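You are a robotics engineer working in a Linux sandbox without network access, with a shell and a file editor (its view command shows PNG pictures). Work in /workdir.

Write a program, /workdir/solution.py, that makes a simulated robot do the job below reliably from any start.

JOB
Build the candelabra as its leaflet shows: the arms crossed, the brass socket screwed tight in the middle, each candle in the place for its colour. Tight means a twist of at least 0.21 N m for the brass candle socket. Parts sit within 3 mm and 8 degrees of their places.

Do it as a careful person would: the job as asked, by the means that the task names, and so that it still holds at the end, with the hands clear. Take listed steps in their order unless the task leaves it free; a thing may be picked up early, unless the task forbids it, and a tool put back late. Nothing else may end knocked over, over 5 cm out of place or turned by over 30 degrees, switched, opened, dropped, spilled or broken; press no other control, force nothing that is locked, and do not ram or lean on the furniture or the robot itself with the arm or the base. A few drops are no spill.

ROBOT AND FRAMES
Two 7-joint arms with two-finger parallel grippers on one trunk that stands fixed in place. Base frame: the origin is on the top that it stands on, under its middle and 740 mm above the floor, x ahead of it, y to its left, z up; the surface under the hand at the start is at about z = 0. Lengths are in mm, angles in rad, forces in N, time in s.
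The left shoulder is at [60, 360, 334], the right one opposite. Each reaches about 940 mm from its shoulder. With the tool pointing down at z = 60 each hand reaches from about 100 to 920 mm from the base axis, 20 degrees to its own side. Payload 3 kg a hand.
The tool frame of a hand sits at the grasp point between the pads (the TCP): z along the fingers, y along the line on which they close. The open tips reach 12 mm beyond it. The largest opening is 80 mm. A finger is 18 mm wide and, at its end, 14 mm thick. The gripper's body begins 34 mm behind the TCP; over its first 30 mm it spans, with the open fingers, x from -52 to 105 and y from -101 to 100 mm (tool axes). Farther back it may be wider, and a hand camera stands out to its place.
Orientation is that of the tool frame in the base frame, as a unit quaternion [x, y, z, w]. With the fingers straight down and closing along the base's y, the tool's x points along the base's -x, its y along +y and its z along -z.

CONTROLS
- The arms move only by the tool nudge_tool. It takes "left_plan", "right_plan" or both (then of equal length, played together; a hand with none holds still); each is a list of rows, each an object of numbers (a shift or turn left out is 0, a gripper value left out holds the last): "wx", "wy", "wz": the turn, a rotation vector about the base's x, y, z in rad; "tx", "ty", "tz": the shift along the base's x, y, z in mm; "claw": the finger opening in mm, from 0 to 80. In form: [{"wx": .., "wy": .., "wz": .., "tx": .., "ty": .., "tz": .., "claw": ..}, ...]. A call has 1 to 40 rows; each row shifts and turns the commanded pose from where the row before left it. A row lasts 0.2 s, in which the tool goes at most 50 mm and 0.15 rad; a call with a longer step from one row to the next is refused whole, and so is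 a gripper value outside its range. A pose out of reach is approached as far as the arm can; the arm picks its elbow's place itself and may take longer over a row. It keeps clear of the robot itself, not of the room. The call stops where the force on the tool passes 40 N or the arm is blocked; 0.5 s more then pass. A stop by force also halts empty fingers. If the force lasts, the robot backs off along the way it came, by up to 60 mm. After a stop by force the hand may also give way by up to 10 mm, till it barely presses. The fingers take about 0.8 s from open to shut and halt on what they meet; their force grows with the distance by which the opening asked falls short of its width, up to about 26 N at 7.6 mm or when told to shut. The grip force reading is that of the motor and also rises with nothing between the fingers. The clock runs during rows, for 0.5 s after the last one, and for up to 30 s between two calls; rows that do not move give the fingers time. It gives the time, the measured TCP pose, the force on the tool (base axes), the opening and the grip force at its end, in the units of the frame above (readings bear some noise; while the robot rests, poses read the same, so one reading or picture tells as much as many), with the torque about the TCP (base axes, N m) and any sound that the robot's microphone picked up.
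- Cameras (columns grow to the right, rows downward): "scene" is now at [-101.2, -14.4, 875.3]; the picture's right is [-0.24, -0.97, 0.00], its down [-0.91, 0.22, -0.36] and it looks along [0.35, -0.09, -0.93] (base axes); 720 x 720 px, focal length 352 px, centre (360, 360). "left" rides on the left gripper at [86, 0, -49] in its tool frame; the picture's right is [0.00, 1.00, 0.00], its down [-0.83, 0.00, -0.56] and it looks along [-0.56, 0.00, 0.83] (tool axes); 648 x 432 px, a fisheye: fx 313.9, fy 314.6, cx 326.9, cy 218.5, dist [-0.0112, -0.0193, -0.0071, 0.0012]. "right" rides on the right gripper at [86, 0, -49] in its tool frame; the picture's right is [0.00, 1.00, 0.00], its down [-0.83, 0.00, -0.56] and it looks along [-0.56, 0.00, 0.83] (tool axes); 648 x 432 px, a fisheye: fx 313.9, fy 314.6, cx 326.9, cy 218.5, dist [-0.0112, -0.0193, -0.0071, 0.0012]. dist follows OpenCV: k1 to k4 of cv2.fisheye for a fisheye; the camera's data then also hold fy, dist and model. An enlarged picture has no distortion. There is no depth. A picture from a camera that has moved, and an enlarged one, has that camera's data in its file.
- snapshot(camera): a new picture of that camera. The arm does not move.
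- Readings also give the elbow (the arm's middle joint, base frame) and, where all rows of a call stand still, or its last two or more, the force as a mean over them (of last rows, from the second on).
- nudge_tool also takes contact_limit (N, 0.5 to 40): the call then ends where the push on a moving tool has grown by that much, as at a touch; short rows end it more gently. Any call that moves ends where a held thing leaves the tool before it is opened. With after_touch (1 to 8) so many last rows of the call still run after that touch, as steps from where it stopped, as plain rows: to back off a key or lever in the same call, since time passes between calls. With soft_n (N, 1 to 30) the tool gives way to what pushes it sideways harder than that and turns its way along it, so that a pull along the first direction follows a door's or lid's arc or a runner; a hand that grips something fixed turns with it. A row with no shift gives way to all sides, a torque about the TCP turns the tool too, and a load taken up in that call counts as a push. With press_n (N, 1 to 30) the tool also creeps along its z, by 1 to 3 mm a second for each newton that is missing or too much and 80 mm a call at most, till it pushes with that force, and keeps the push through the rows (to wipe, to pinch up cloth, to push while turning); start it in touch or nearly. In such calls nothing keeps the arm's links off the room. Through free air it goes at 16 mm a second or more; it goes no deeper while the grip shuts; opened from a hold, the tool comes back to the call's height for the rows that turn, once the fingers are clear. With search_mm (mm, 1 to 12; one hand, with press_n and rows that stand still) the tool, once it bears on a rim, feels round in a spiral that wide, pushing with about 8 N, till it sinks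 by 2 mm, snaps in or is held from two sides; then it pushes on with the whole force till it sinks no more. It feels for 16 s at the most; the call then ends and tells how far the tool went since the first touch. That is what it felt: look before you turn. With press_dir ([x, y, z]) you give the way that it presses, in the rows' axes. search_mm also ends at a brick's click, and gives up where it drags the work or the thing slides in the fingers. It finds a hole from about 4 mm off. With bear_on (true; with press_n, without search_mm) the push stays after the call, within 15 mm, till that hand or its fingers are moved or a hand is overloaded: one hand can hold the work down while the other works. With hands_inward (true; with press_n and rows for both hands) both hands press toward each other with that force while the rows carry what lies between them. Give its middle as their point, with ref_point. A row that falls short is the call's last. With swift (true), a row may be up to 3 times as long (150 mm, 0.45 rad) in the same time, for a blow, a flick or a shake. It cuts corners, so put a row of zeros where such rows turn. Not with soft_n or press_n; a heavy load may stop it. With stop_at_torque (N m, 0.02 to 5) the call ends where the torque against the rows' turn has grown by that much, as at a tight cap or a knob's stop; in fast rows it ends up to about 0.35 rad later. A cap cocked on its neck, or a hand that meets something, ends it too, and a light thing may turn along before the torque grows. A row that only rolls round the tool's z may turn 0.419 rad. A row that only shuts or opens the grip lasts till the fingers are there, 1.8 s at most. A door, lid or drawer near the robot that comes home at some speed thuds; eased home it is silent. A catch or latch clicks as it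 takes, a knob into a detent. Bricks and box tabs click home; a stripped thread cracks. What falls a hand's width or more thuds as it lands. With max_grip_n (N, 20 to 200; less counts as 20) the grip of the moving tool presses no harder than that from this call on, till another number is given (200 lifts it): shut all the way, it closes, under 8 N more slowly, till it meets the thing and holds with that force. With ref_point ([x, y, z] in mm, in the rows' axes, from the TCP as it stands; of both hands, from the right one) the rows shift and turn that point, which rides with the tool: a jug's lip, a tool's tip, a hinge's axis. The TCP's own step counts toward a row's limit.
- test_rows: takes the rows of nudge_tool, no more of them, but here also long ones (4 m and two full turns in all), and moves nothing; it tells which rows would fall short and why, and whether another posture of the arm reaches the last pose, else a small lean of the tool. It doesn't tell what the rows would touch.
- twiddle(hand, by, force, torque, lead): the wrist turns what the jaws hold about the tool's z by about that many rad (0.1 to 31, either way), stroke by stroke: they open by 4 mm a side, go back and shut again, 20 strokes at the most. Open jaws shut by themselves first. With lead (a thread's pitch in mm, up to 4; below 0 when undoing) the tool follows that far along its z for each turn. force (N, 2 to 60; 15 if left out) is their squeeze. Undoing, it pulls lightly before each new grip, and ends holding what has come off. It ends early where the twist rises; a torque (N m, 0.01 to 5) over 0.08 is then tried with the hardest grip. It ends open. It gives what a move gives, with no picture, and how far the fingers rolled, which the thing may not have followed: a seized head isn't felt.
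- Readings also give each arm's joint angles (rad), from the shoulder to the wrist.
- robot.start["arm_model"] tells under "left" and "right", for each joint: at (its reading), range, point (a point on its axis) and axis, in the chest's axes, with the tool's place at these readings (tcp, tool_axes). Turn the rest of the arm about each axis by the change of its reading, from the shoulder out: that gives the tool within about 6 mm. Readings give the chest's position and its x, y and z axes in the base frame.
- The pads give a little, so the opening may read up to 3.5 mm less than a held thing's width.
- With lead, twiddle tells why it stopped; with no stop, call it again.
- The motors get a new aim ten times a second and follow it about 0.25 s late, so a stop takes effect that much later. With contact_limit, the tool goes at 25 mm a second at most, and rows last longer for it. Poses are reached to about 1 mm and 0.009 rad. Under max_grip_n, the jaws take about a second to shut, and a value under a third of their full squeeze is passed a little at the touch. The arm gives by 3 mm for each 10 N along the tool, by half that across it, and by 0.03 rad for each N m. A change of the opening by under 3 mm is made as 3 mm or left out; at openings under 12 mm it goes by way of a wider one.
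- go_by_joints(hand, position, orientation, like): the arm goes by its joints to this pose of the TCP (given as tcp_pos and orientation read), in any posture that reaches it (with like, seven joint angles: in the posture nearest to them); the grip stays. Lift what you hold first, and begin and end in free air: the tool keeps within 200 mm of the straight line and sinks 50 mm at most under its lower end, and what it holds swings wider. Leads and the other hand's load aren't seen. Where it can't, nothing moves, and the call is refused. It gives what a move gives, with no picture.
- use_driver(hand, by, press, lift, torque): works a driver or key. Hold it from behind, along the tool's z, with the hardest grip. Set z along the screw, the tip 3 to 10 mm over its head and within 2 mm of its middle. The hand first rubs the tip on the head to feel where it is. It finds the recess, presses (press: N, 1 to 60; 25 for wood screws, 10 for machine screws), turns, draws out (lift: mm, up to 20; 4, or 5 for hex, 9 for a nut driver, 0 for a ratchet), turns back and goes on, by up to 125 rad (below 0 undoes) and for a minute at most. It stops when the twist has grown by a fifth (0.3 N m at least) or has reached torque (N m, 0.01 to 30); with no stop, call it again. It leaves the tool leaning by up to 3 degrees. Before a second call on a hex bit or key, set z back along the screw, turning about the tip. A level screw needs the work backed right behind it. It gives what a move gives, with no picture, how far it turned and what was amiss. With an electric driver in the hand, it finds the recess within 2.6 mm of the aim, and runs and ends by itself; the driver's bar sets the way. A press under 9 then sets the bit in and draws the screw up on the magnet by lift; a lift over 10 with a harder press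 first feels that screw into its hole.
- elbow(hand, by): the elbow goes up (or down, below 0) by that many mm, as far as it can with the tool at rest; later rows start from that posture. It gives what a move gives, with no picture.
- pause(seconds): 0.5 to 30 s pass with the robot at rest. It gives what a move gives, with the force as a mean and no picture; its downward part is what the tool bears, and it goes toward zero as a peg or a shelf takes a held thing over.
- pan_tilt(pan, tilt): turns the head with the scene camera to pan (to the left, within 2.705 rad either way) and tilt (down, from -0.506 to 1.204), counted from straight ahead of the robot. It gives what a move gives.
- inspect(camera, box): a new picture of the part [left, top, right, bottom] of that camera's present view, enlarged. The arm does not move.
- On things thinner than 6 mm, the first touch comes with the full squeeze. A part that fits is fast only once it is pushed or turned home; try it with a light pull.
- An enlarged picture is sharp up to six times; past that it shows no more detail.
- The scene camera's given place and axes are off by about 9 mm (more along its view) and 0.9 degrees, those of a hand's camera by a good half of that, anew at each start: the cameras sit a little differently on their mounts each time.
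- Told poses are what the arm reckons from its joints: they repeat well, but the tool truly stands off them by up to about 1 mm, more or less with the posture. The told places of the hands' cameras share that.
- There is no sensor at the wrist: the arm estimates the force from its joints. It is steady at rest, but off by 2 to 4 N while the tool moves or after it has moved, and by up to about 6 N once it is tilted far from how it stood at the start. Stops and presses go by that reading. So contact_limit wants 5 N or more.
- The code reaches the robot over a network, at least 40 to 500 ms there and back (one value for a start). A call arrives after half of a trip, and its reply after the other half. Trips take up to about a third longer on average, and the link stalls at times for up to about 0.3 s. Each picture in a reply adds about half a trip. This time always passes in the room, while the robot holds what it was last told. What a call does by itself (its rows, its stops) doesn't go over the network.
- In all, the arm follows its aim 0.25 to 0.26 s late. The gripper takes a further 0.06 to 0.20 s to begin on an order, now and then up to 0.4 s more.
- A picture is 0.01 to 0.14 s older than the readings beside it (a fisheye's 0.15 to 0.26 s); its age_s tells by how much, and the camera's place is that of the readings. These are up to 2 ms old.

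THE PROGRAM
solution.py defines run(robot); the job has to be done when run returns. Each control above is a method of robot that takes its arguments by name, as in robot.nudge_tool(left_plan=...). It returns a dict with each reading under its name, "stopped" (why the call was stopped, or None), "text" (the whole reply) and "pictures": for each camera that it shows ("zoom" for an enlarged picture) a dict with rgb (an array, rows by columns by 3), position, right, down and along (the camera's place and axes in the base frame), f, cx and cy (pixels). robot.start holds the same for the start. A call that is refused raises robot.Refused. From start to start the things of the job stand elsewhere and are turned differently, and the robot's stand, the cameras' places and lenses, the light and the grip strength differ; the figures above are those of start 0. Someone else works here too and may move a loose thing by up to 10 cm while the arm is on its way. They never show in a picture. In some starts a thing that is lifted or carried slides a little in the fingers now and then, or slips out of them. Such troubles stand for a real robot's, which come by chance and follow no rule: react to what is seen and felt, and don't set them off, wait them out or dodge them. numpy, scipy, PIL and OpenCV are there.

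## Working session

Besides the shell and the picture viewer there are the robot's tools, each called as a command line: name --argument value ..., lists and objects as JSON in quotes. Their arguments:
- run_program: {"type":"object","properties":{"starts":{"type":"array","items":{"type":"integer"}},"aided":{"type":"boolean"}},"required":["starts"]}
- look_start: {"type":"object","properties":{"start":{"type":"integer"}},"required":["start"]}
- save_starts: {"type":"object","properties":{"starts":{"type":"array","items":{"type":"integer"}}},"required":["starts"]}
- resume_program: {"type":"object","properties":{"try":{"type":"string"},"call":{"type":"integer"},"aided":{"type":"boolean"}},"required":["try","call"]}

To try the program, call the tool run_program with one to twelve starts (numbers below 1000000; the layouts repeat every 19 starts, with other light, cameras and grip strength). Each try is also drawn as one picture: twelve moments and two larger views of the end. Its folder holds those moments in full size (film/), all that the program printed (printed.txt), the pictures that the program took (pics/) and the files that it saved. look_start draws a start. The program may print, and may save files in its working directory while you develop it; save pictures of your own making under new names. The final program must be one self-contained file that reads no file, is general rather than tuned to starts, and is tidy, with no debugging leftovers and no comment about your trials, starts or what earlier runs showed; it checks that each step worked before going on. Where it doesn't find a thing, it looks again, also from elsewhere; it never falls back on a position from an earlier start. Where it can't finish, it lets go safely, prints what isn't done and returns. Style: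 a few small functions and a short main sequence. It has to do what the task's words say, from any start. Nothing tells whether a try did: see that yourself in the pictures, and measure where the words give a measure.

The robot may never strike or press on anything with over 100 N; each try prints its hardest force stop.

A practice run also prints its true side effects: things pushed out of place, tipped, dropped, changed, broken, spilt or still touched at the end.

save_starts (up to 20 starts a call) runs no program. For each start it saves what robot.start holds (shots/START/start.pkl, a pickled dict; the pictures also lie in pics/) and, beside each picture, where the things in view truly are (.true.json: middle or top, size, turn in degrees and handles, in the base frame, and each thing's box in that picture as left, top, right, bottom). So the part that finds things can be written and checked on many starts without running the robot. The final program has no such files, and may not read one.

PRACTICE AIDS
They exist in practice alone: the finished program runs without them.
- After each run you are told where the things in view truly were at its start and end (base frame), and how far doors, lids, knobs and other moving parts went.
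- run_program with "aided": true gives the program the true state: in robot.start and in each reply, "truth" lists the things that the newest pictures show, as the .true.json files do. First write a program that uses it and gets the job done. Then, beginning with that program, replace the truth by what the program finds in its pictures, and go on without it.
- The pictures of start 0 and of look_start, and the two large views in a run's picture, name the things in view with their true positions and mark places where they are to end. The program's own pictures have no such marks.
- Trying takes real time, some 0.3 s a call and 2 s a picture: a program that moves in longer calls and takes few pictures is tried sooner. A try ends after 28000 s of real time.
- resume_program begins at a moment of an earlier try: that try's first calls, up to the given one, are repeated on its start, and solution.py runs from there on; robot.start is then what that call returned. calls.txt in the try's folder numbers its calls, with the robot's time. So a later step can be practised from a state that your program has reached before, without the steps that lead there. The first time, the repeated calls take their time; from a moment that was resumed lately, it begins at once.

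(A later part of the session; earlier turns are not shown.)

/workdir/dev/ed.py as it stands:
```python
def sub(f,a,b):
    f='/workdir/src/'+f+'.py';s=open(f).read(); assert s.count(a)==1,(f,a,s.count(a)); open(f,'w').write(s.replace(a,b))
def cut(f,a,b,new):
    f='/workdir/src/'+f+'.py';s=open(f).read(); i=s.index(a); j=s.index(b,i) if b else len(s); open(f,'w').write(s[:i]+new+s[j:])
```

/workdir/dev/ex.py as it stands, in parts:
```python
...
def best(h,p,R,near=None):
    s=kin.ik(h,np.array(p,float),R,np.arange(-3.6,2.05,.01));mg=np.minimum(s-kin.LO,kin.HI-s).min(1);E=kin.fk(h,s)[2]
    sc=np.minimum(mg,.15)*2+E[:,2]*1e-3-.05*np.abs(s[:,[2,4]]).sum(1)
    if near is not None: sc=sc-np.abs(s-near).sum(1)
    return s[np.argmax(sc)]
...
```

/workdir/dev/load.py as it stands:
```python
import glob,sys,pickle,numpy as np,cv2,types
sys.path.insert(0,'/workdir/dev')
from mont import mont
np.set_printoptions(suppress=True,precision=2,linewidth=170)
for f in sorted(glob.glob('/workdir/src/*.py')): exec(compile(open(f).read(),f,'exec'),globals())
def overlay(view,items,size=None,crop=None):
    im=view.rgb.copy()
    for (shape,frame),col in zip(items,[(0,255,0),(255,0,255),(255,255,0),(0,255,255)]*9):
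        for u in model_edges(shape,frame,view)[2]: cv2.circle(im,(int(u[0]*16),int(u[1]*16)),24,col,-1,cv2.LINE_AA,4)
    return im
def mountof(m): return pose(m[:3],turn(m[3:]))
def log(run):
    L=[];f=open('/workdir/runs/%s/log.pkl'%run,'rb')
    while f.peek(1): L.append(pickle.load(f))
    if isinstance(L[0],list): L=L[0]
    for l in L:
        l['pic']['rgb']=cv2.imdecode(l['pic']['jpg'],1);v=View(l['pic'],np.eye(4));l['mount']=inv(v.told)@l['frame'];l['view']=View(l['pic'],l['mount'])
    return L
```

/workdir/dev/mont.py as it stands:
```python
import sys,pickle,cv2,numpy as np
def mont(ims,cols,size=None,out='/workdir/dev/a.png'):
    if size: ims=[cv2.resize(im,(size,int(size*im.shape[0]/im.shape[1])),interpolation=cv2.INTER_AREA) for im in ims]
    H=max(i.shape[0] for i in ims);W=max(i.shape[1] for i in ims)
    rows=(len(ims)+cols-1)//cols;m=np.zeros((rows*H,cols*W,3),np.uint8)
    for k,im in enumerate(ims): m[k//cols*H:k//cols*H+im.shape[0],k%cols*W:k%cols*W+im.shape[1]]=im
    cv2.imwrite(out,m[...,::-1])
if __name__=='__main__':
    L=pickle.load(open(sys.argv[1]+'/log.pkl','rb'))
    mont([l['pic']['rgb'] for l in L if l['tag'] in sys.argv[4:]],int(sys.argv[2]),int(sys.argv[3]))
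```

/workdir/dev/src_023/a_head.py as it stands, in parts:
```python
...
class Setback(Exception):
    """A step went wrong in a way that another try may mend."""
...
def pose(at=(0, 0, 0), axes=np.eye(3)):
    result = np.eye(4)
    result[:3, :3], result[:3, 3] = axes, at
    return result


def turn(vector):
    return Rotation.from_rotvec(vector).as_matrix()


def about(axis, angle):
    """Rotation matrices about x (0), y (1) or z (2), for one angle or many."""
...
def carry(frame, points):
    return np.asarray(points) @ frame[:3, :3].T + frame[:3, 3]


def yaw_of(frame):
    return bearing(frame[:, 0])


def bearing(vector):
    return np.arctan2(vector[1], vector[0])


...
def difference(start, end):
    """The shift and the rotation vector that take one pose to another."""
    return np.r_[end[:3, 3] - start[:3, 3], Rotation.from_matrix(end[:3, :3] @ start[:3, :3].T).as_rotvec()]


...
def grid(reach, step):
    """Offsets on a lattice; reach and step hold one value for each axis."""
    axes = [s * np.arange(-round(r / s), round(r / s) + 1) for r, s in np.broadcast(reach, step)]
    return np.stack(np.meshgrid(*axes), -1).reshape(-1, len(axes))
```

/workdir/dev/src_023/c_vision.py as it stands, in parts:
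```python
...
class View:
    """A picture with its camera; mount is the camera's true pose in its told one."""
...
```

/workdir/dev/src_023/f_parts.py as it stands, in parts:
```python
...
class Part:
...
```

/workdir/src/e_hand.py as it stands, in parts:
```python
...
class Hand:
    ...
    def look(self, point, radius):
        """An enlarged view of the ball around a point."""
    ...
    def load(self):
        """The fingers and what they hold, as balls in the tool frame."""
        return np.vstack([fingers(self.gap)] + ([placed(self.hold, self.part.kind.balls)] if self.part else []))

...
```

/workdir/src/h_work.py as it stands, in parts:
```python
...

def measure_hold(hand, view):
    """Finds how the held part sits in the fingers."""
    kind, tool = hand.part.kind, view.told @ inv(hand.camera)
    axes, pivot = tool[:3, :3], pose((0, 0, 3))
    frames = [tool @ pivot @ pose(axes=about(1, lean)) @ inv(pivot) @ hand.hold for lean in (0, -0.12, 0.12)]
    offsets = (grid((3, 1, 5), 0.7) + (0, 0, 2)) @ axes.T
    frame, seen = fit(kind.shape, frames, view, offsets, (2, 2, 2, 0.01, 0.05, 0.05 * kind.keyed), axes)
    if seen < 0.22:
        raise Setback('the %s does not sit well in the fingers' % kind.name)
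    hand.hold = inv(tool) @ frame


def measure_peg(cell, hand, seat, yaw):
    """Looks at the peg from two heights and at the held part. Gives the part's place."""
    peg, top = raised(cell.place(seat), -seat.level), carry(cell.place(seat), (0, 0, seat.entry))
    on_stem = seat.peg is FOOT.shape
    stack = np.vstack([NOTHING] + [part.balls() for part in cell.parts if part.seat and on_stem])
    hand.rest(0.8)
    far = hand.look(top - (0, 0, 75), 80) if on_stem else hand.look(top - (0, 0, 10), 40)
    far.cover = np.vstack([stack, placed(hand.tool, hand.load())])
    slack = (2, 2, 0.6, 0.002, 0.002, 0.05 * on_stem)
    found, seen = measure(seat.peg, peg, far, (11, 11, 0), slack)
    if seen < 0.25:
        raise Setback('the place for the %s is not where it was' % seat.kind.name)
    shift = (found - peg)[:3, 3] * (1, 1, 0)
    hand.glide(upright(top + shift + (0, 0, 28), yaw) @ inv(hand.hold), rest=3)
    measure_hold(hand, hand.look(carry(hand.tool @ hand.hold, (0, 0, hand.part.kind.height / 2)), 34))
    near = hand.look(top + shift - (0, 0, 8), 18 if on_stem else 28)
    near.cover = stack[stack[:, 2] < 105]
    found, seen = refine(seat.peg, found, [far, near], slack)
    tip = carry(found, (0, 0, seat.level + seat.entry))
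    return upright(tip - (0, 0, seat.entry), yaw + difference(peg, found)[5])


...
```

View /workdir/dev/a.png

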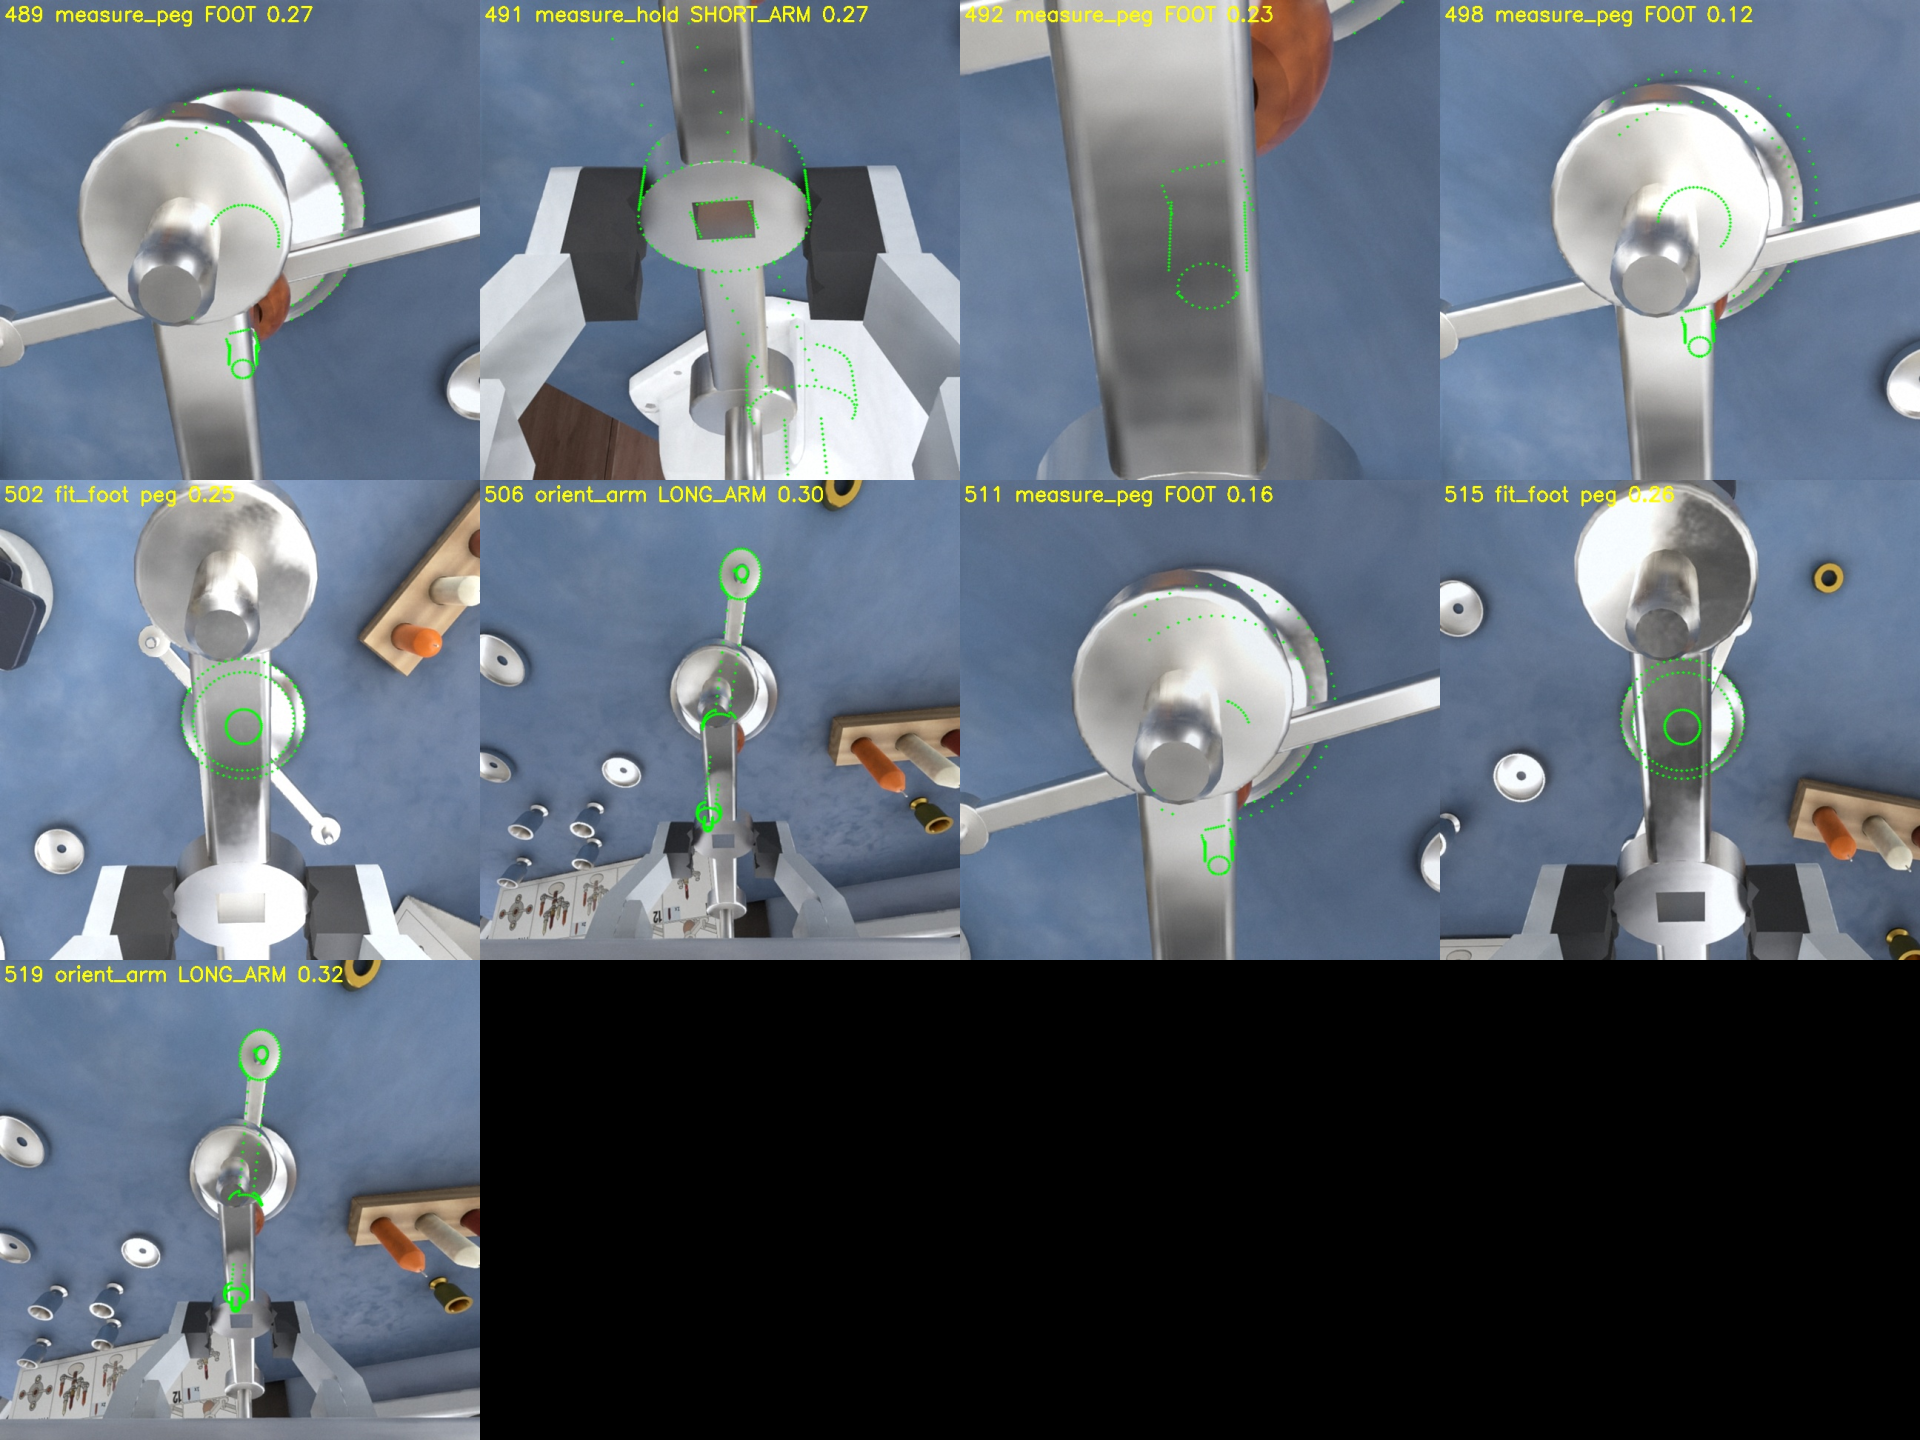

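```bash
cd /workdir/dev; ./w 023_start103 455 489 200 | cut -c1-200; grep -n "keyed" src_022/g_cell.py; python - <<'E'
import re,glob
for f in sorted(glob.glob('/workdir/runs/02[0-3]*/log.txt')):
    out=[]
    for l in open(f):
        m=re.search(r'fit measure_hold (\w+_ARM).*seen ([0-9.]+)',l)
        if m: out.append(m[1][0]+m[2])
    print(f[14:26],*out,end=' | ')
E
```

```text
455 l by=[0.85 -1.25 -28.43] -> [72.2 140.8 39.1] F [-1.6 0.8 1.3] gap 49.0 0.1 
456 l cl=10 by=[0. 0. -22.] -> [72.0 140.5 17.8] F [-1.4 0.7 1.4] gap 49.0 0.1 
457 l claw=0.0 -> [71.9 140.4 17.7] F [-1.6 1.0 1.5] gap 32.5 21.7 
458 l by=[0. 0. 45.] -> [71.7 140.4 62.4] F [0.0 -0.1 0.6] gap 32.5 21.6 
459 go_by l [112.18 140.29 92.38] -> [111.9 140.5 92.5] F [-1.3 0.2 0.6] gap 32.5 22.1 q [2.37 0.22 -1.23 2.78 -2.51 -0.36 -0.24] 
460 go_by l [172.92 -30.59 181.07] -> [173.4 -31.1 181.2] F [1.6 -0.1 1.6] gap 32.5 22.4 q [2.66 0.21 -1.65 2.56 -2.05 -0.38 0.23] 
461 go left {'position': [238.67 -11.0 227.0]} REFUSED it found no way there; nothing moved
462 go left {'position': [256.2 -88.75 196.02]} REFUSED it found no way there; nothing moved
463 go_by l [210.0 -85.74 180.71] -> [210.1 -85.6 181.1] F [0.8 0.1 1.9] gap 32.5 22.1 q [2.19 0.07 -1.14 2.58 -1.55 -0.08 0.29] 
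464 go_by l [256.2 -88.75 196.02] -> [256.2 -89.4 195.6] F [1.9 1.8 2.8] gap 32.5 22.4 q [2.15 -0.03 -1.08 2.6 -1.03 0.19 0.34] 
465 go_by l [238.67 -11.0 227.0] -> [238.7 -11.3 226.9] F [-0.5 -0.8 -0.9] gap 32.5 22.2 q [1.07 -0.24 0.05 2.64 0.02 0.74 0.42] 
467 fit measure_peg FOOT [238.62 -11.11 -0.24] yaw -0.425 lean 0.001 moved [-0.04 -0.11 -0.24] seen 0.60
468 l by=[0.09 0.34 -46.87] -> [238.6 -10.9 180.3] F [0.5 0.2 0.4] gap 32.5 22.0 
469 fit measure_hold ROUND_BEAD [238.58 -10.57 161.75] yaw -3.042 lean 0.007 moved [0.66 0.76 -0.37] seen 0.75
470 refine measure_peg FOOT [238.68 -11.15 -0.31] yaw -0.423 lean 0.003 moved [0.06 -0.04 -0.07] seen 0.47
471 l by=[-0.36 -0.55 -20.93] -> [238.4 -10.8 159.1] F [0.6 0.5 1.5] gap 32.5 22.2 
472 l cl=14 by=[0. 0. -54.5] -> [238.5 -11.4 104.2] F [-1.2 -1.5 2.2] gap 32.5 22.0 
473 l claw=45.0 -> [238.4 -11.3 104.2] F [-1.1 -1.6 2.1] gap 45.5 0.0 
474 l by=[0. 0. 78.] -> [238.0 -11.6 182.3] F [-0.8 -0.8 0.2] gap 45.5 0.2 
475 fit sighted ROUND_BEAD [238.52 -11.48 72.67] yaw -0.420 lean 0.003 moved [-0.42 -0.55 -0.23] seen 0.63
475 FILL 3 short arm
479 TAKE left short arm cost 0.7 at [510. 280.] -> [238.94 -10.93 98.9]
480 go_by l [510.0 280.0 64.0] -> [510.7 279.6 64.5] F [-0.3 -0.4 -0.5] gap 45.5 0.0 q [0.17 0.3 0.01 2.52 0. 0.32 -1.12] 
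482 fit locate SHORT_ARM [510.26 279.35 -0.31] yaw 2.095 moved [0.26 -0.65 -0.31] seen 0.54
483 l by=[0.26 -0.65 -28.31] -> [510.1 278.9 35.7] F [-1.2 1.3 -0.4] gap 45.5 0.0 
484 l cl=10 by=[0. 0. -22.] -> [510.3 278.8 13.9] F [0.5 0.5 0.8] gap 45.5 0.1 
485 l claw=0.0 -> [510.1 278.8 13.8] F [0.3 0.4 1.1] gap 27.5 22.7 
486 l by=[0. 0. 45.] -> [509.8 278.8 58.4] F [0.1 0.2 -2.0] gap 27.5 21.9 
487 go_by l [238.94 -10.93 223.0] -> [238.5 -11.0 222.9] F [0.2 0.6 -1.8] gap 26.7 22.1 q [0.99 -0.24 0.14 2.64 0.05 0.74 -1.15] 
489 fit measure_peg FOOT [238.82 -11.5 -0.22] yaw 1.149 lean 0.001 moved [-0.12 -0.57 -0.22] seen 0.27
154:    elif kind.keyed:
167:    return [rolled(frame, yaw) for yaw in ((0, np.pi) if kind.keyed else HEADINGS)]
021_start38/ L0.55 S0.50 | 021_start39/ L0.58 S0.51 | 021_start40/ L0.49 S0.56 S0.37 | 021_start41/ L0.60 S0.66 | 021_start42/ L0.43 S0.52 | 021_start43/ L0.41 S0.37 | 021_start44/ L0.58 S0.54 | 021_start45/ L0.52 S0.60 | 021_start46/ L0.47 S0.49 | 021_start47/ L0.68 L0.58 S0.51 | 021_start48/ | 021_start49/ L0.52 L0.53 S0.54 | 022_start50/ L0.53 | 022_start51/ L0.48 L0.34 L0.36 S0.51 | 022_start52/ | 022_start53/ L0.43 S0.50 | 022_start54/ L0.54 S0.56 | 022_start55/ L0.55 S0.49 | 022_start56/ | 022_start57/ L0.56 S0.50 | 022_start59/ L0.66 S0.43 | 022_start60/ L0.57 S0.64 S0.41 | 022_start67/ | 022_start68/ L0.56 S0.53 | 023_start100 L0.56 S0.51 | 023_start103 L0.49 S0.27 S0.53 | 023_start105 | 023_start109 L0.50 S0.54 | 023_start110 L0.37 S0.48 | 023_start112 | 023_start113 L0.23 S0.52 | 023_start95/ L0.50 S0.50 | 023_start96/ L0.47 S0.45 | 023_start97/ L0.53 S0.49 | 023_start98/ L0.44 S0.64 | 023_start99/ L0.50 S0.53 | 
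```

```bash
cd /workdir/dev; sed -n 146,163p src_022/g_cell.py; cat > t42.py <<'E'
from load import *
for f in sorted(glob.glob('/workdir/runs/02[23]*/log.pkl')):
    run=f.split('/')[-2];out=[]
    fh=open(f,'rb');L=[]
    while fh.peek(1):
        l=pickle.load(fh);l['pic'].pop('jpg');L.append(l)
    for i,l in enumerate(L):
        if l['tag']=='measure_hold' and l['name'].endswith('ARM'):
            cam=l['frame'][:3,0];sk=(yaw_of(l['T'])-bearing(cam))%np.pi-np.pi/2
            out.append('%s skew %.2f dyaw %.2f hold %.2f far %.2f near %.2f'%(l['name'][0],sk,difference(l['guess'],l['T'])[5],l['seen'],L[i-1]['seen'],L[i+1]['seen']))
    print(run,*out,sep=' | ')
E
python t42.py
```

```text
        return cost + 0.05 * abs(high - self.hand.joints).max(), high


def grasps(part, tilts, handle=None):
    """Tool poses that hold a part by its sides, or at a given point, with the finger tips off the table."""
    kind = part.kind
    if kind is FOOT:
        headings = yaw_of(part.frame) + HEADINGS[::6]
    elif kind.keyed:
        headings = yaw_of(part.frame) + np.add.outer((0, np.pi), (-0.5, -0.25, 0, 0.25, 0.5)).ravel()
    elif part.on_side():
        headings = bearing(part.frame[:, 2]) + HEADINGS[::12]
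    else:
        headings = HEADINGS
    x, y, z = carry(part.frame, (0, 0, kind.grip)) if handle is None else handle
    for heading, tilt in product(headings, tilts):
        yield pose((x, y, max(z, 9 * (np.cos(tilt) + abs(np.sin(tilt))) + 1.8)), pointing(heading, tilt)) @ pose((0, 0, -3))

022_start50 | L skew 0.50 dyaw 0.01 hold 0.53 far 0.53 near 0.52
022_start51 | L skew -0.00 dyaw 0.00 hold 0.48 far 0.51 near 0.33 | L skew 0.00 dyaw 0.00 hold 0.34 far 0.48 near 0.23 | L skew 0.00 dyaw 0.00 hold 0.36 far 0.51 near 0.33 | S skew 0.50 dyaw 0.00 hold 0.51 far 0.59 near 0.60
022_start52
022_start53 | L skew -0.51 dyaw -0.02 hold 0.43 far 0.53 near 0.50 | S skew 0.52 dyaw 0.02 hold 0.50 far 0.53 near 0.56
022_start54 | L skew -0.50 dyaw 0.01 hold 0.54 far 0.56 near 0.59 | S skew -0.51 dyaw -0.00 hold 0.56 far 0.57 near 0.62
022_start55 | L skew -0.53 dyaw -0.01 hold 0.55 far 0.55 near 0.56 | S skew -0.53 dyaw -0.01 hold 0.49 far 0.59 near 0.61
022_start56
022_start57 | L skew -0.24 dyaw -0.00 hold 0.56 far 0.54 near 0.47 | S skew 0.51 dyaw 0.00 hold 0.50 far 0.58 near 0.65
022_start59 | L skew 0.23 dyaw -0.01 hold 0.66 far 0.56 near 0.55 | S skew 0.51 dyaw 0.01 hold 0.43 far 0.57 near 0.63
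022_start60 | L skew 0.50 dyaw 0.00 hold 0.57 far 0.54 near 0.57 | S skew 0.25 dyaw 0.00 hold 0.64 far 0.58 near 0.47 | S skew 0.25 dyaw -0.00 hold 0.41 far 0.58 near 0.54
022_start67
022_start68 | L skew -0.49 dyaw 0.01 hold 0.56 far 0.57 near 0.54 | S skew 0.50 dyaw 0.00 hold 0.53 far 0.64 near 0.65
023_start100 | L skew -0.51 dyaw 0.00 hold 0.56 far 0.60 near 0.61 | S skew 0.50 dyaw 0.00 hold 0.51 far 0.59 near 0.54
023_start103 | L skew -0.51 dyaw -0.01 hold 0.49 far 0.57 near 0.55 | S skew 0.25 dyaw 0.00 hold 0.27 far 0.27 near 0.23 | S skew -0.52 dyaw -0.01 hold 0.53 far 0.59 near 0.63
023_start105
023_start109 | L skew -0.52 dyaw -0.02 hold 0.50 far 0.60 near 0.57 | S skew -0.50 dyaw 0.00 hold 0.54 far 0.59 near 0.64
023_start110 | L skew -0.50 dyaw -0.00 hold 0.37 far 0.54 near 0.52 | S skew 0.51 dyaw 0.00 hold 0.48 far 0.48 near 0.53
023_start112
023_start113 | L skew 0.52 dyaw 0.02 hold 0.23 far 0.58 near 0.61 | S skew 0.51 dyaw 0.01 hold 0.52 far 0.57 near 0.64
023_start95 | L skew -0.50 dyaw 0.00 hold 0.50 far 0.56 near 0.62 | S skew 0.50 dyaw 0.00 hold 0.50 far 0.60 near 0.63
023_start96 | L skew 0.49 dyaw 0.00 hold 0.47 far 0.62 near 0.63 | S skew -0.51 dyaw -0.00 hold 0.45 far 0.62 near 0.66
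023_start97 | L skew -0.24 dyaw -0.00 hold 0.53 far 0.57 near 0.51 | S skew 0.51 dyaw 0.00 hold 0.49 far 0.55 near 0.56
023_start98 | L skew 0.49 dyaw -0.01 hold 0.44 far 0.58 near 0.63 | S skew 0.23 dyaw 0.00 hold 0.64 far 0.57 near 0.49
023_start99 | L skew -0.51 dyaw -0.01 hold 0.50 far 0.57 near 0.59 | S skew -0.52 dyaw -0.02 hold 0.53 far 0.54 near 0.61
```

```bash
cd /workdir/dev; grep -hE "fit measure_hold.*seen 0\.[0-3]" ../runs/023*/log.txt ../runs/022*/log.txt | cut -c1-150; python - <<'E'
import glob,cv2,re
from mont import mont
ims=[]
for f in sorted(glob.glob('/workdir/runs/02[23]*/log.txt')):
    for l in open(f):
        m=re.search(r'fit measure_hold \w+ pic (\d+).*seen ([0-9.]+)',l)
        if m and float(m[2])<.43: ims.append(cv2.imread(glob.glob(f[:-7]+'ov/%04d_*'%int(m[1]))[0])[...,::-1])
mont(ims[:12],4,480)
E
```

```text
 491  782.7|    fit measure_hold SHORT_ARM pic 491 [237.82 -11.88 159.9 ] yaw 1.155 lean 0.013 moved [-0.67 -1.22 -2.36] seen 0.27
 286  339.8|    fit measure_hold LONG_ARM pic 286 [299.3   47.99 161.51] yaw 0.123 lean 0.006 moved [ 0.1   1.18 -0.28] seen 0.37
 284  491.6|    fit measure_hold LONG_ARM pic 284 [ 434.99 -112.03  161.12] yaw 1.659 lean 0.011 moved [ 1.22 -0.17 -0.56] seen 0.23
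 338  452.2|    fit measure_hold LONG_ARM pic 338 [389.19 -60.16 162.37] yaw 1.938 lean 0.009 moved [ 0.16 -0.96 -0.69] seen 0.34
 347  479.7|    fit measure_hold LONG_ARM pic 347 [386.14 -59.93 161.96] yaw 1.927 lean 0.006 moved [-0.04  0.14  0.15] seen 0.36
```

View /workdir/dev/a.png

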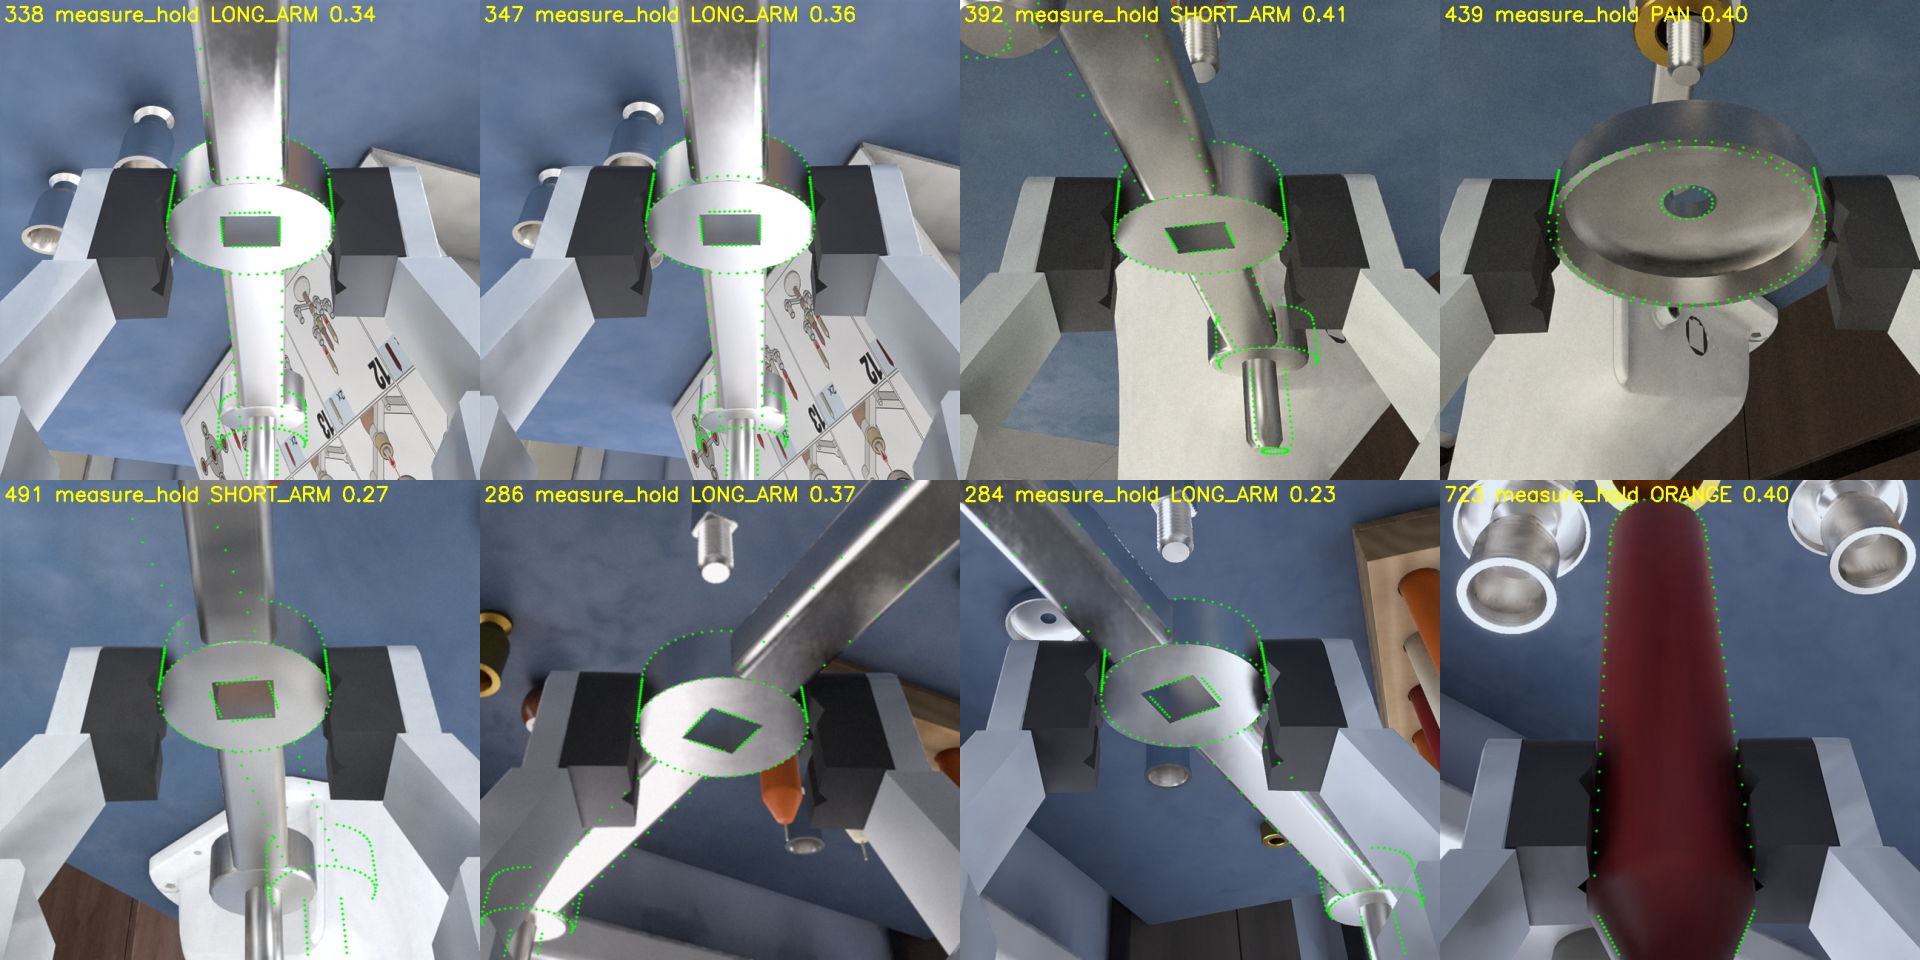

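```bash
cd /workdir/dev; cat > e6.py <<'E'
from ed import *
sub('h_work','''    frames = [tool @ pivot @ pose(axes=about(1, lean)) @ inv(pivot) @ hand.hold for lean in (0, -0.12, 0.12)]
''','''    slips = grid((0, 0.12, 0.3), (1, 0.03, 0.025)) if kind.keyed else grid((0, 0.12, 0), 0.12)
    frames = [tool @ pivot @ pose(axes=turn(slip)) @ inv(pivot) @ hand.hold for slip in sorted(slips, key=norm)]
''')
E
python e6.py; cat > t43.py <<'E'
from load import *
import time
ims=[]
for f in sorted(glob.glob('/workdir/runs/02[3]*/log.pkl'))+['/workdir/runs/022_start51/log.pkl','/workdir/runs/022_start60/log.pkl']:
    run=f.split('/')[-2];fh=open(f,'rb');ck=pickle.load(open(glob.glob('/workdir/runs/%s/ck/*.pkl'%run)[0],'rb'))
    while fh.peek(1):
        l=pickle.load(fh)
        if l['tag']=='measure_hold' and l['name'].endswith('ARM'):
            l['pic']['rgb']=cv2.imdecode(l['pic']['jpg'],1);v=View(l['pic'],np.eye(4));v=View(l['pic'],inv(v.told)@l['frame'])
            cam=ck['hands'][0]['camera'];tool=v.told@inv(cam);h=types.SimpleNamespace(part=Part(globals()[l['name']],None),camera=cam,hold=inv(tool)@l['guess'])
            f0=fit;S=[]
            def fit(*a,f0=f0): r=f0(*a);S.append(r[1]);return r
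            t=time.time();measure_hold(h,v);fit=f0;T=tool@h.hold
            print(run,l['name'][0],'%.2f -> %.2f'%(l['seen'],S[0]),difference(l['T'],T).round(3).tolist(),'%.1f s'%(time.time()-t))
            if l['seen']<.45: ims.append(overlay(v,[(h.part.kind.shape,T)]))
mont(ims[:8],4,480)
E
OMP_NUM_THREADS=1 python t43.py
```

```text
Traceback (most recent call last):
  File "/workdir/dev/t43.py", line 14, in <module>
    print(run,l['name'][0],'%.2f -> %.2f'%(l['seen'],S[0]),difference(l['T'],T).round(3).tolist(),'%.1f s'%(time.time()-t))
                                                     ~^^^
IndexError: list index out of range
```

```bash
cd /workdir/dev; sed -i 's/^            def fit(\*a,f0=f0).*$/            def fit1(*a,f0=f0): r=f0(*a);S.append(r[1]);return r\n            import load;load.fit=fit1/; s/measure_hold(h,v);fit=f0/measure_hold(h,v);load.fit=f0/' t43.py; OMP_NUM_THREADS=1 python t43.py
```

```text
023_start100 L 0.56 -> 0.57 [0.059, -0.158, -0.108, -0.001, -0.001, -0.0] 2.5 s
023_start100 S 0.51 -> 0.51 [-0.105, 0.076, 0.084, 0.0, 0.0, -0.0] 2.6 s
023_start103 L 0.49 -> 0.56 [0.092, -0.033, 0.057, -0.003, -0.004, -0.012] 2.8 s
023_start103 S 0.27 -> 0.54 [0.255, 0.327, 0.257, 0.012, -0.009, -0.191] 2.7 s
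023_start103 S 0.53 -> 0.53 [0.013, -0.15, -0.101, -0.001, -0.001, -0.0] 2.6 s
023_start109 L 0.50 -> 0.35 [3.353, 1.14, -1.603, 0.023, -0.074, -0.063] 3.3 s
023_start109 S 0.54 -> 0.54 [0.007, 0.004, 0.0, 0.0, 0.0, -0.0] 3.7 s
023_start110 L 0.37 -> 0.44 [0.086, 0.081, -0.057, -0.0, -0.004, -0.024] 4.2 s
023_start110 S 0.48 -> 0.48 [-0.007, -0.014, -0.012, 0.0, 0.0, 0.0] 2.8 s
023_start113 L 0.23 -> 0.29 [1.628, 4.304, -1.127, 0.103, -0.04, 0.091] 2.5 s
023_start113 S 0.52 -> 0.50 [0.289, -0.055, -0.143, -0.001, -0.005, 0.0] 2.4 s
023_start95 L 0.50 -> 0.50 [0.024, -0.023, -0.02, -0.0, -0.001, -0.0] 2.4 s
023_start95 S 0.50 -> 0.51 [-0.111, 0.019, -0.069, -0.0, 0.001, 0.0] 2.5 s
023_start96 L 0.47 -> 0.46 [-0.061, 0.023, 0.045, 0.0, -0.001, 0.0] 2.5 s
023_start96 S 0.45 -> 0.45 [0.028, -0.042, -0.029, -0.0, -0.0, 0.0] 2.5 s
023_start97 L 0.53 -> 0.53 [-0.049, -0.017, 0.029, -0.0, 0.0, -0.0] 2.9 s
023_start97 S 0.49 -> 0.49 [0.003, 0.051, 0.03, 0.001, 0.0, 0.0] 2.3 s
023_start98 L 0.44 -> 0.50 [-0.11, 0.002, 0.061, -0.001, -0.0, -0.01] 2.3 s
023_start98 S 0.64 -> 0.64 [0.001, -0.006, 0.004, 0.0, -0.0, -0.0] 2.6 s
023_start99 L 0.50 -> 0.52 [0.03, -0.13, -0.104, -0.001, 0.001, -0.008] 2.4 s
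023_start99 S 0.53 -> 0.52 [0.065, 0.039, -0.05, 0.001, -0.001, -0.0] 2.4 s
022_start51 L 0.48 -> 0.48 [-0.001, 0.009, 0.006, 0.0, -0.0, -0.0] 2.4 s
022_start51 L 0.34 -> 0.49 [-0.329, 1.348, 0.865, 0.057, 0.02, -0.002] 2.4 s
022_start51 L 0.36 -> 0.47 [-0.276, 1.162, 0.698, 0.052, 0.017, -0.002] 2.4 s
022_start51 S 0.51 -> 0.51 [0.017, 0.0, -0.01, -0.0, -0.0, -0.0] 2.4 s
022_start60 L 0.57 -> 0.57 [0.01, 0.003, -0.006, -0.0, -0.0, -0.0] 2.7 s
022_start60 S 0.64 -> 0.64 [0.007, -0.013, 0.009, -0.0, 0.0, 0.0] 2.4 s
022_start60 S 0.41 -> 0.62 [0.007, -0.049, 0.014, -0.003, -0.006, -0.032] 2.4 s
```

```bash
cd /workdir/dev; cat > e7.py <<'E'
from ed import *
cut('h_work','def measure_hold','def measure_peg','''def measure_hold(hand):
    """Finds how the held part sits in the fingers, where it may have slid, leant or turned."""
    kind, axes, pivot = hand.part.kind, hand.tool[:3, :3], pose((0, 0, 3))
    view, fits = hand.look(carry(hand.tool @ hand.hold, (0, 0, kind.height / 2)), 34), []
    offsets = (grid((3, 1, 5), 0.7) + (0, 0, 2)) @ axes.T
    for yaw in sorted(grid([0.28 * kind.keyed], 0.035)[:, 0], key=abs):
        leans = (0, -0.03, 0.03, -0.07, 0.07, -0.12, 0.12) if kind.keyed else (0, -0.12, 0.12)
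        frames = [hand.tool @ pivot @ pose(axes=turn((0, lean, yaw))) @ inv(pivot) @ hand.hold for lean in leans]
        fits.append(fit(kind.shape, frames, view, offsets, (2, 2, 2, 0.01, 0.05, 0.05 * kind.keyed), axes))
    frame, seen = max(fits, key=lambda result: result[1])
    if seen < 0.22:
        raise Setback('the %s does not sit well in the fingers' % kind.name)
    hand.hold = inv(hand.tool) @ frame


''')
E
python e7.py; sed -i 's/h=types.SimpleNamespace(part=/h=types.SimpleNamespace(tool=tool,look=lambda *a:v,part=/; s/measure_hold(h,v)/measure_hold(h)/; s/S\[0\])/max(S))/' t43.py; OMP_NUM_THREADS=1 python t43.py
```

```text
023_start100 L 0.56 -> 0.57 [0.059, -0.158, -0.108, -0.001, -0.001, -0.0] 2.9 s
023_start100 S 0.51 -> 0.51 [-0.017, 0.01, 0.012, 0.0, 0.0, -0.0] 3.5 s
023_start103 L 0.49 -> 0.53 [0.217, -0.034, 0.116, -0.004, -0.012, -0.007] 2.9 s
023_start103 S 0.27 -> 0.54 [0.255, 0.327, 0.257, 0.012, -0.009, -0.191] 3.1 s
023_start103 S 0.53 -> 0.53 [-0.002, 0.023, 0.014, 0.0, 0.0, 0.0] 2.8 s
023_start109 L 0.50 -> 0.50 [-0.151, -0.052, 0.09, -0.001, 0.001, 0.0] 3.0 s
023_start109 S 0.54 -> 0.54 [0.007, 0.004, 0.0, 0.0, 0.0, -0.0] 3.0 s
023_start110 L 0.37 -> 0.42 [-0.041, 0.002, 0.018, 0.0, -0.001, -0.035] 3.2 s
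023_start110 S 0.48 -> 0.48 [-0.007, -0.014, -0.012, 0.0, 0.0, 0.0] 3.3 s
023_start113 L 0.23 -> 0.30 [1.205, 2.593, -1.678, 0.019, 0.0, 0.02] 3.1 s
023_start113 S 0.52 -> 0.50 [0.289, -0.055, -0.143, -0.001, -0.005, 0.0] 3.0 s
023_start95 L 0.50 -> 0.50 [0.024, -0.023, -0.02, -0.0, -0.001, -0.0] 3.1 s
023_start95 S 0.50 -> 0.51 [-0.111, 0.019, -0.069, -0.0, 0.001, 0.0] 3.1 s
023_start96 L 0.47 -> 0.46 [-0.061, 0.023, 0.045, 0.0, -0.001, 0.0] 2.9 s
023_start96 S 0.45 -> 0.45 [0.028, -0.042, -0.029, -0.0, -0.0, 0.0] 3.4 s
023_start97 L 0.53 -> 0.53 [-0.049, -0.017, 0.029, -0.0, 0.0, -0.0] 3.0 s
023_start97 S 0.49 -> 0.49 [0.003, 0.051, 0.03, 0.001, 0.0, 0.0] 3.3 s
023_start98 L 0.44 -> 0.44 [1.074, 0.182, -0.688, 0.002, -0.018, 0.002] 3.3 s
023_start98 S 0.64 -> 0.64 [0.001, -0.006, 0.004, 0.0, -0.0, -0.0] 3.9 s
023_start99 L 0.50 -> 0.49 [-0.007, 0.023, 0.016, 0.0, -0.0, 0.0] 3.6 s
023_start99 S 0.53 -> 0.53 [-0.022, -0.006, 0.014, 0.0, -0.0, 0.0] 3.0 s
022_start51 L 0.48 -> 0.48 [-0.001, 0.009, 0.006, 0.0, -0.0, -0.0] 2.9 s
022_start51 L 0.34 -> 0.49 [-0.346, 1.435, 0.925, 0.057, 0.02, -0.002] 2.9 s
022_start51 L 0.36 -> 0.47 [-0.303, 1.306, 0.794, 0.052, 0.017, -0.002] 3.0 s
022_start51 S 0.51 -> 0.51 [0.017, 0.0, -0.01, -0.0, -0.0, -0.0] 3.2 s
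022_start60 L 0.57 -> 0.57 [0.039, 0.007, -0.024, -0.0, -0.0, 0.0] 3.0 s
022_start60 S 0.64 -> 0.64 [0.007, -0.013, 0.009, -0.0, 0.0, 0.0] 3.0 s
022_start60 S 0.41 -> 0.62 [-0.001, -0.034, 0.005, -0.003, -0.006, -0.032] 3.2 s
```

```bash
cd /workdir/dev; ./w 023_start113 274 290 170; cat > t44.py <<'E'
from load import *
L=[l for l in log('023_start113') if l['tag']=='measure_hold' and l['name']=='LONG_ARM'][0]
ck=pickle.load(open(glob.glob('/workdir/runs/023_start113/ck/*.pkl')[0],'rb'));v=L['view'];tool=v.told@inv(ck['hands'][0]['camera']);axes=tool[:3,:3]
T=L['guess'];best=[]
for lean in (0,-.03,.03):
  for roll in (0,-.05,.05):
    for yaw in np.arange(-.08,.09,.02):
        F=pose(T[:3,3],axes@turn((roll,lean,yaw))@axes.T@T[:3,:3]);r=fit(LONG_ARM.shape,[F],v,grid((3,2,4),.6)@axes.T,(2,2,2,.01,.05,.05),axes);best.append((r[1],r[0]))
best.sort(key=lambda x:-x[0])
for s,F in best[:5]: d=difference(T,F);print(round(s,2),d[:3]@axes,(d[3:]@axes).round(3))
mont([v.rgb,overlay(v,[(LONG_ARM.shape,L['T'])]),overlay(v,[(LONG_ARM.shape,best[0][1])])],3)
E
OMP_NUM_THREADS=1 python t44.py
```

```text
275 fit locate LONG_ARM [209.11 58.06 -0.05] yaw 1.570 moved [-0.89 -1.94 -0.05] seen 0.59
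276 r by=[-0.89 -1.94 -28.05] -> [209.6 57.6 36.0] F [1.7 0.1 0.3] gap 44.2 0.1 
277 r cl=10 by=[0. 0. -22.] -> [209.5 57.3 13.7] F [0.0 -0.7 1.9] gap 44.2 0.1 
278 r claw=0.0 -> [209.6 57.6 14.0] F [0.1 -0.4 1.0] gap 26.8 42.2 
279 r by=[0. 0. 45.] -> [208.8 57.9 59.2] F [0.1 -0.1 -4.2] gap 26.8 42.3 
280 go_by r [437.93 -111.07 223.0] -> [438.0 -111.3 223.6] F [0.2 0.4 -2.7] gap 26.8 41.3 q [0.54 -0.12 0.04 2.52 0.01 0.74 -0.57] 
282 fit measure_peg FOOT [435.44 -111.76 -0.25] yaw 1.631 lean 0.002 moved [-2.49 -0.69 -0.25] seen 0.58
283 r by=[-1.97 -1.11 -46.95] -> [435.5 -112.5 176.4] F [1.3 1.3 -0.9] gap 26.8 42.7 
284 fit measure_hold LONG_ARM [434.99 -112.03 161.12] yaw 1.659 lean 0.011 moved [1.22 -0.17 -0.56] seen 0.23
285 refine measure_peg FOOT [435.42 -111.78 -0.1] yaw 1.606 lean 0.002 moved [-0.02 -0.02 0.15] seen 0.61
286 r by=[-0.92 0.35 -20.54 -0.01 0.01 -0.06] -> [434.7 -112.0 155.8] F [2.3 0.0 -1.0] gap 26.8 41.9 
287 r cl=14 by=[0. 0. -50.5] -> [435.4 -111.5 105.4] F [6.1 1.7 1.6] gap 26.8 42.2 
288 r claw=40.0 -> [435.4 -111.5 105.5] F [0.8 -0.5 1.9] gap 39.8 0.0 
289 r by=[0. 0. 74.] -> [434.8 -111.8 179.3] F [1.8 2.2 -2.7] gap 39.8 0.0 
290 fit sighted LONG_ARM [435.64 -111.67 63.71] yaw 1.607 lean 0.004 moved [-0.03 0.05 -0.19] seen 0.41
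290 FILL 2 round bead
0.51 [ 0.2  -1.9  -0.09] [ 0.   -0.01 -0.03]
0.51 [ 0.01 -1.88  0.03] [ 0.   -0.01 -0.02]
0.48 [-0.05 -1.87  0.07] [ 0.   -0.01 -0.04]
0.47 [-0.2  -1.84  0.17] [-0.   -0.01 -0.04]
0.47 [ 0.26 -1.91 -0.06] [ 0.    0.   -0.02]
```

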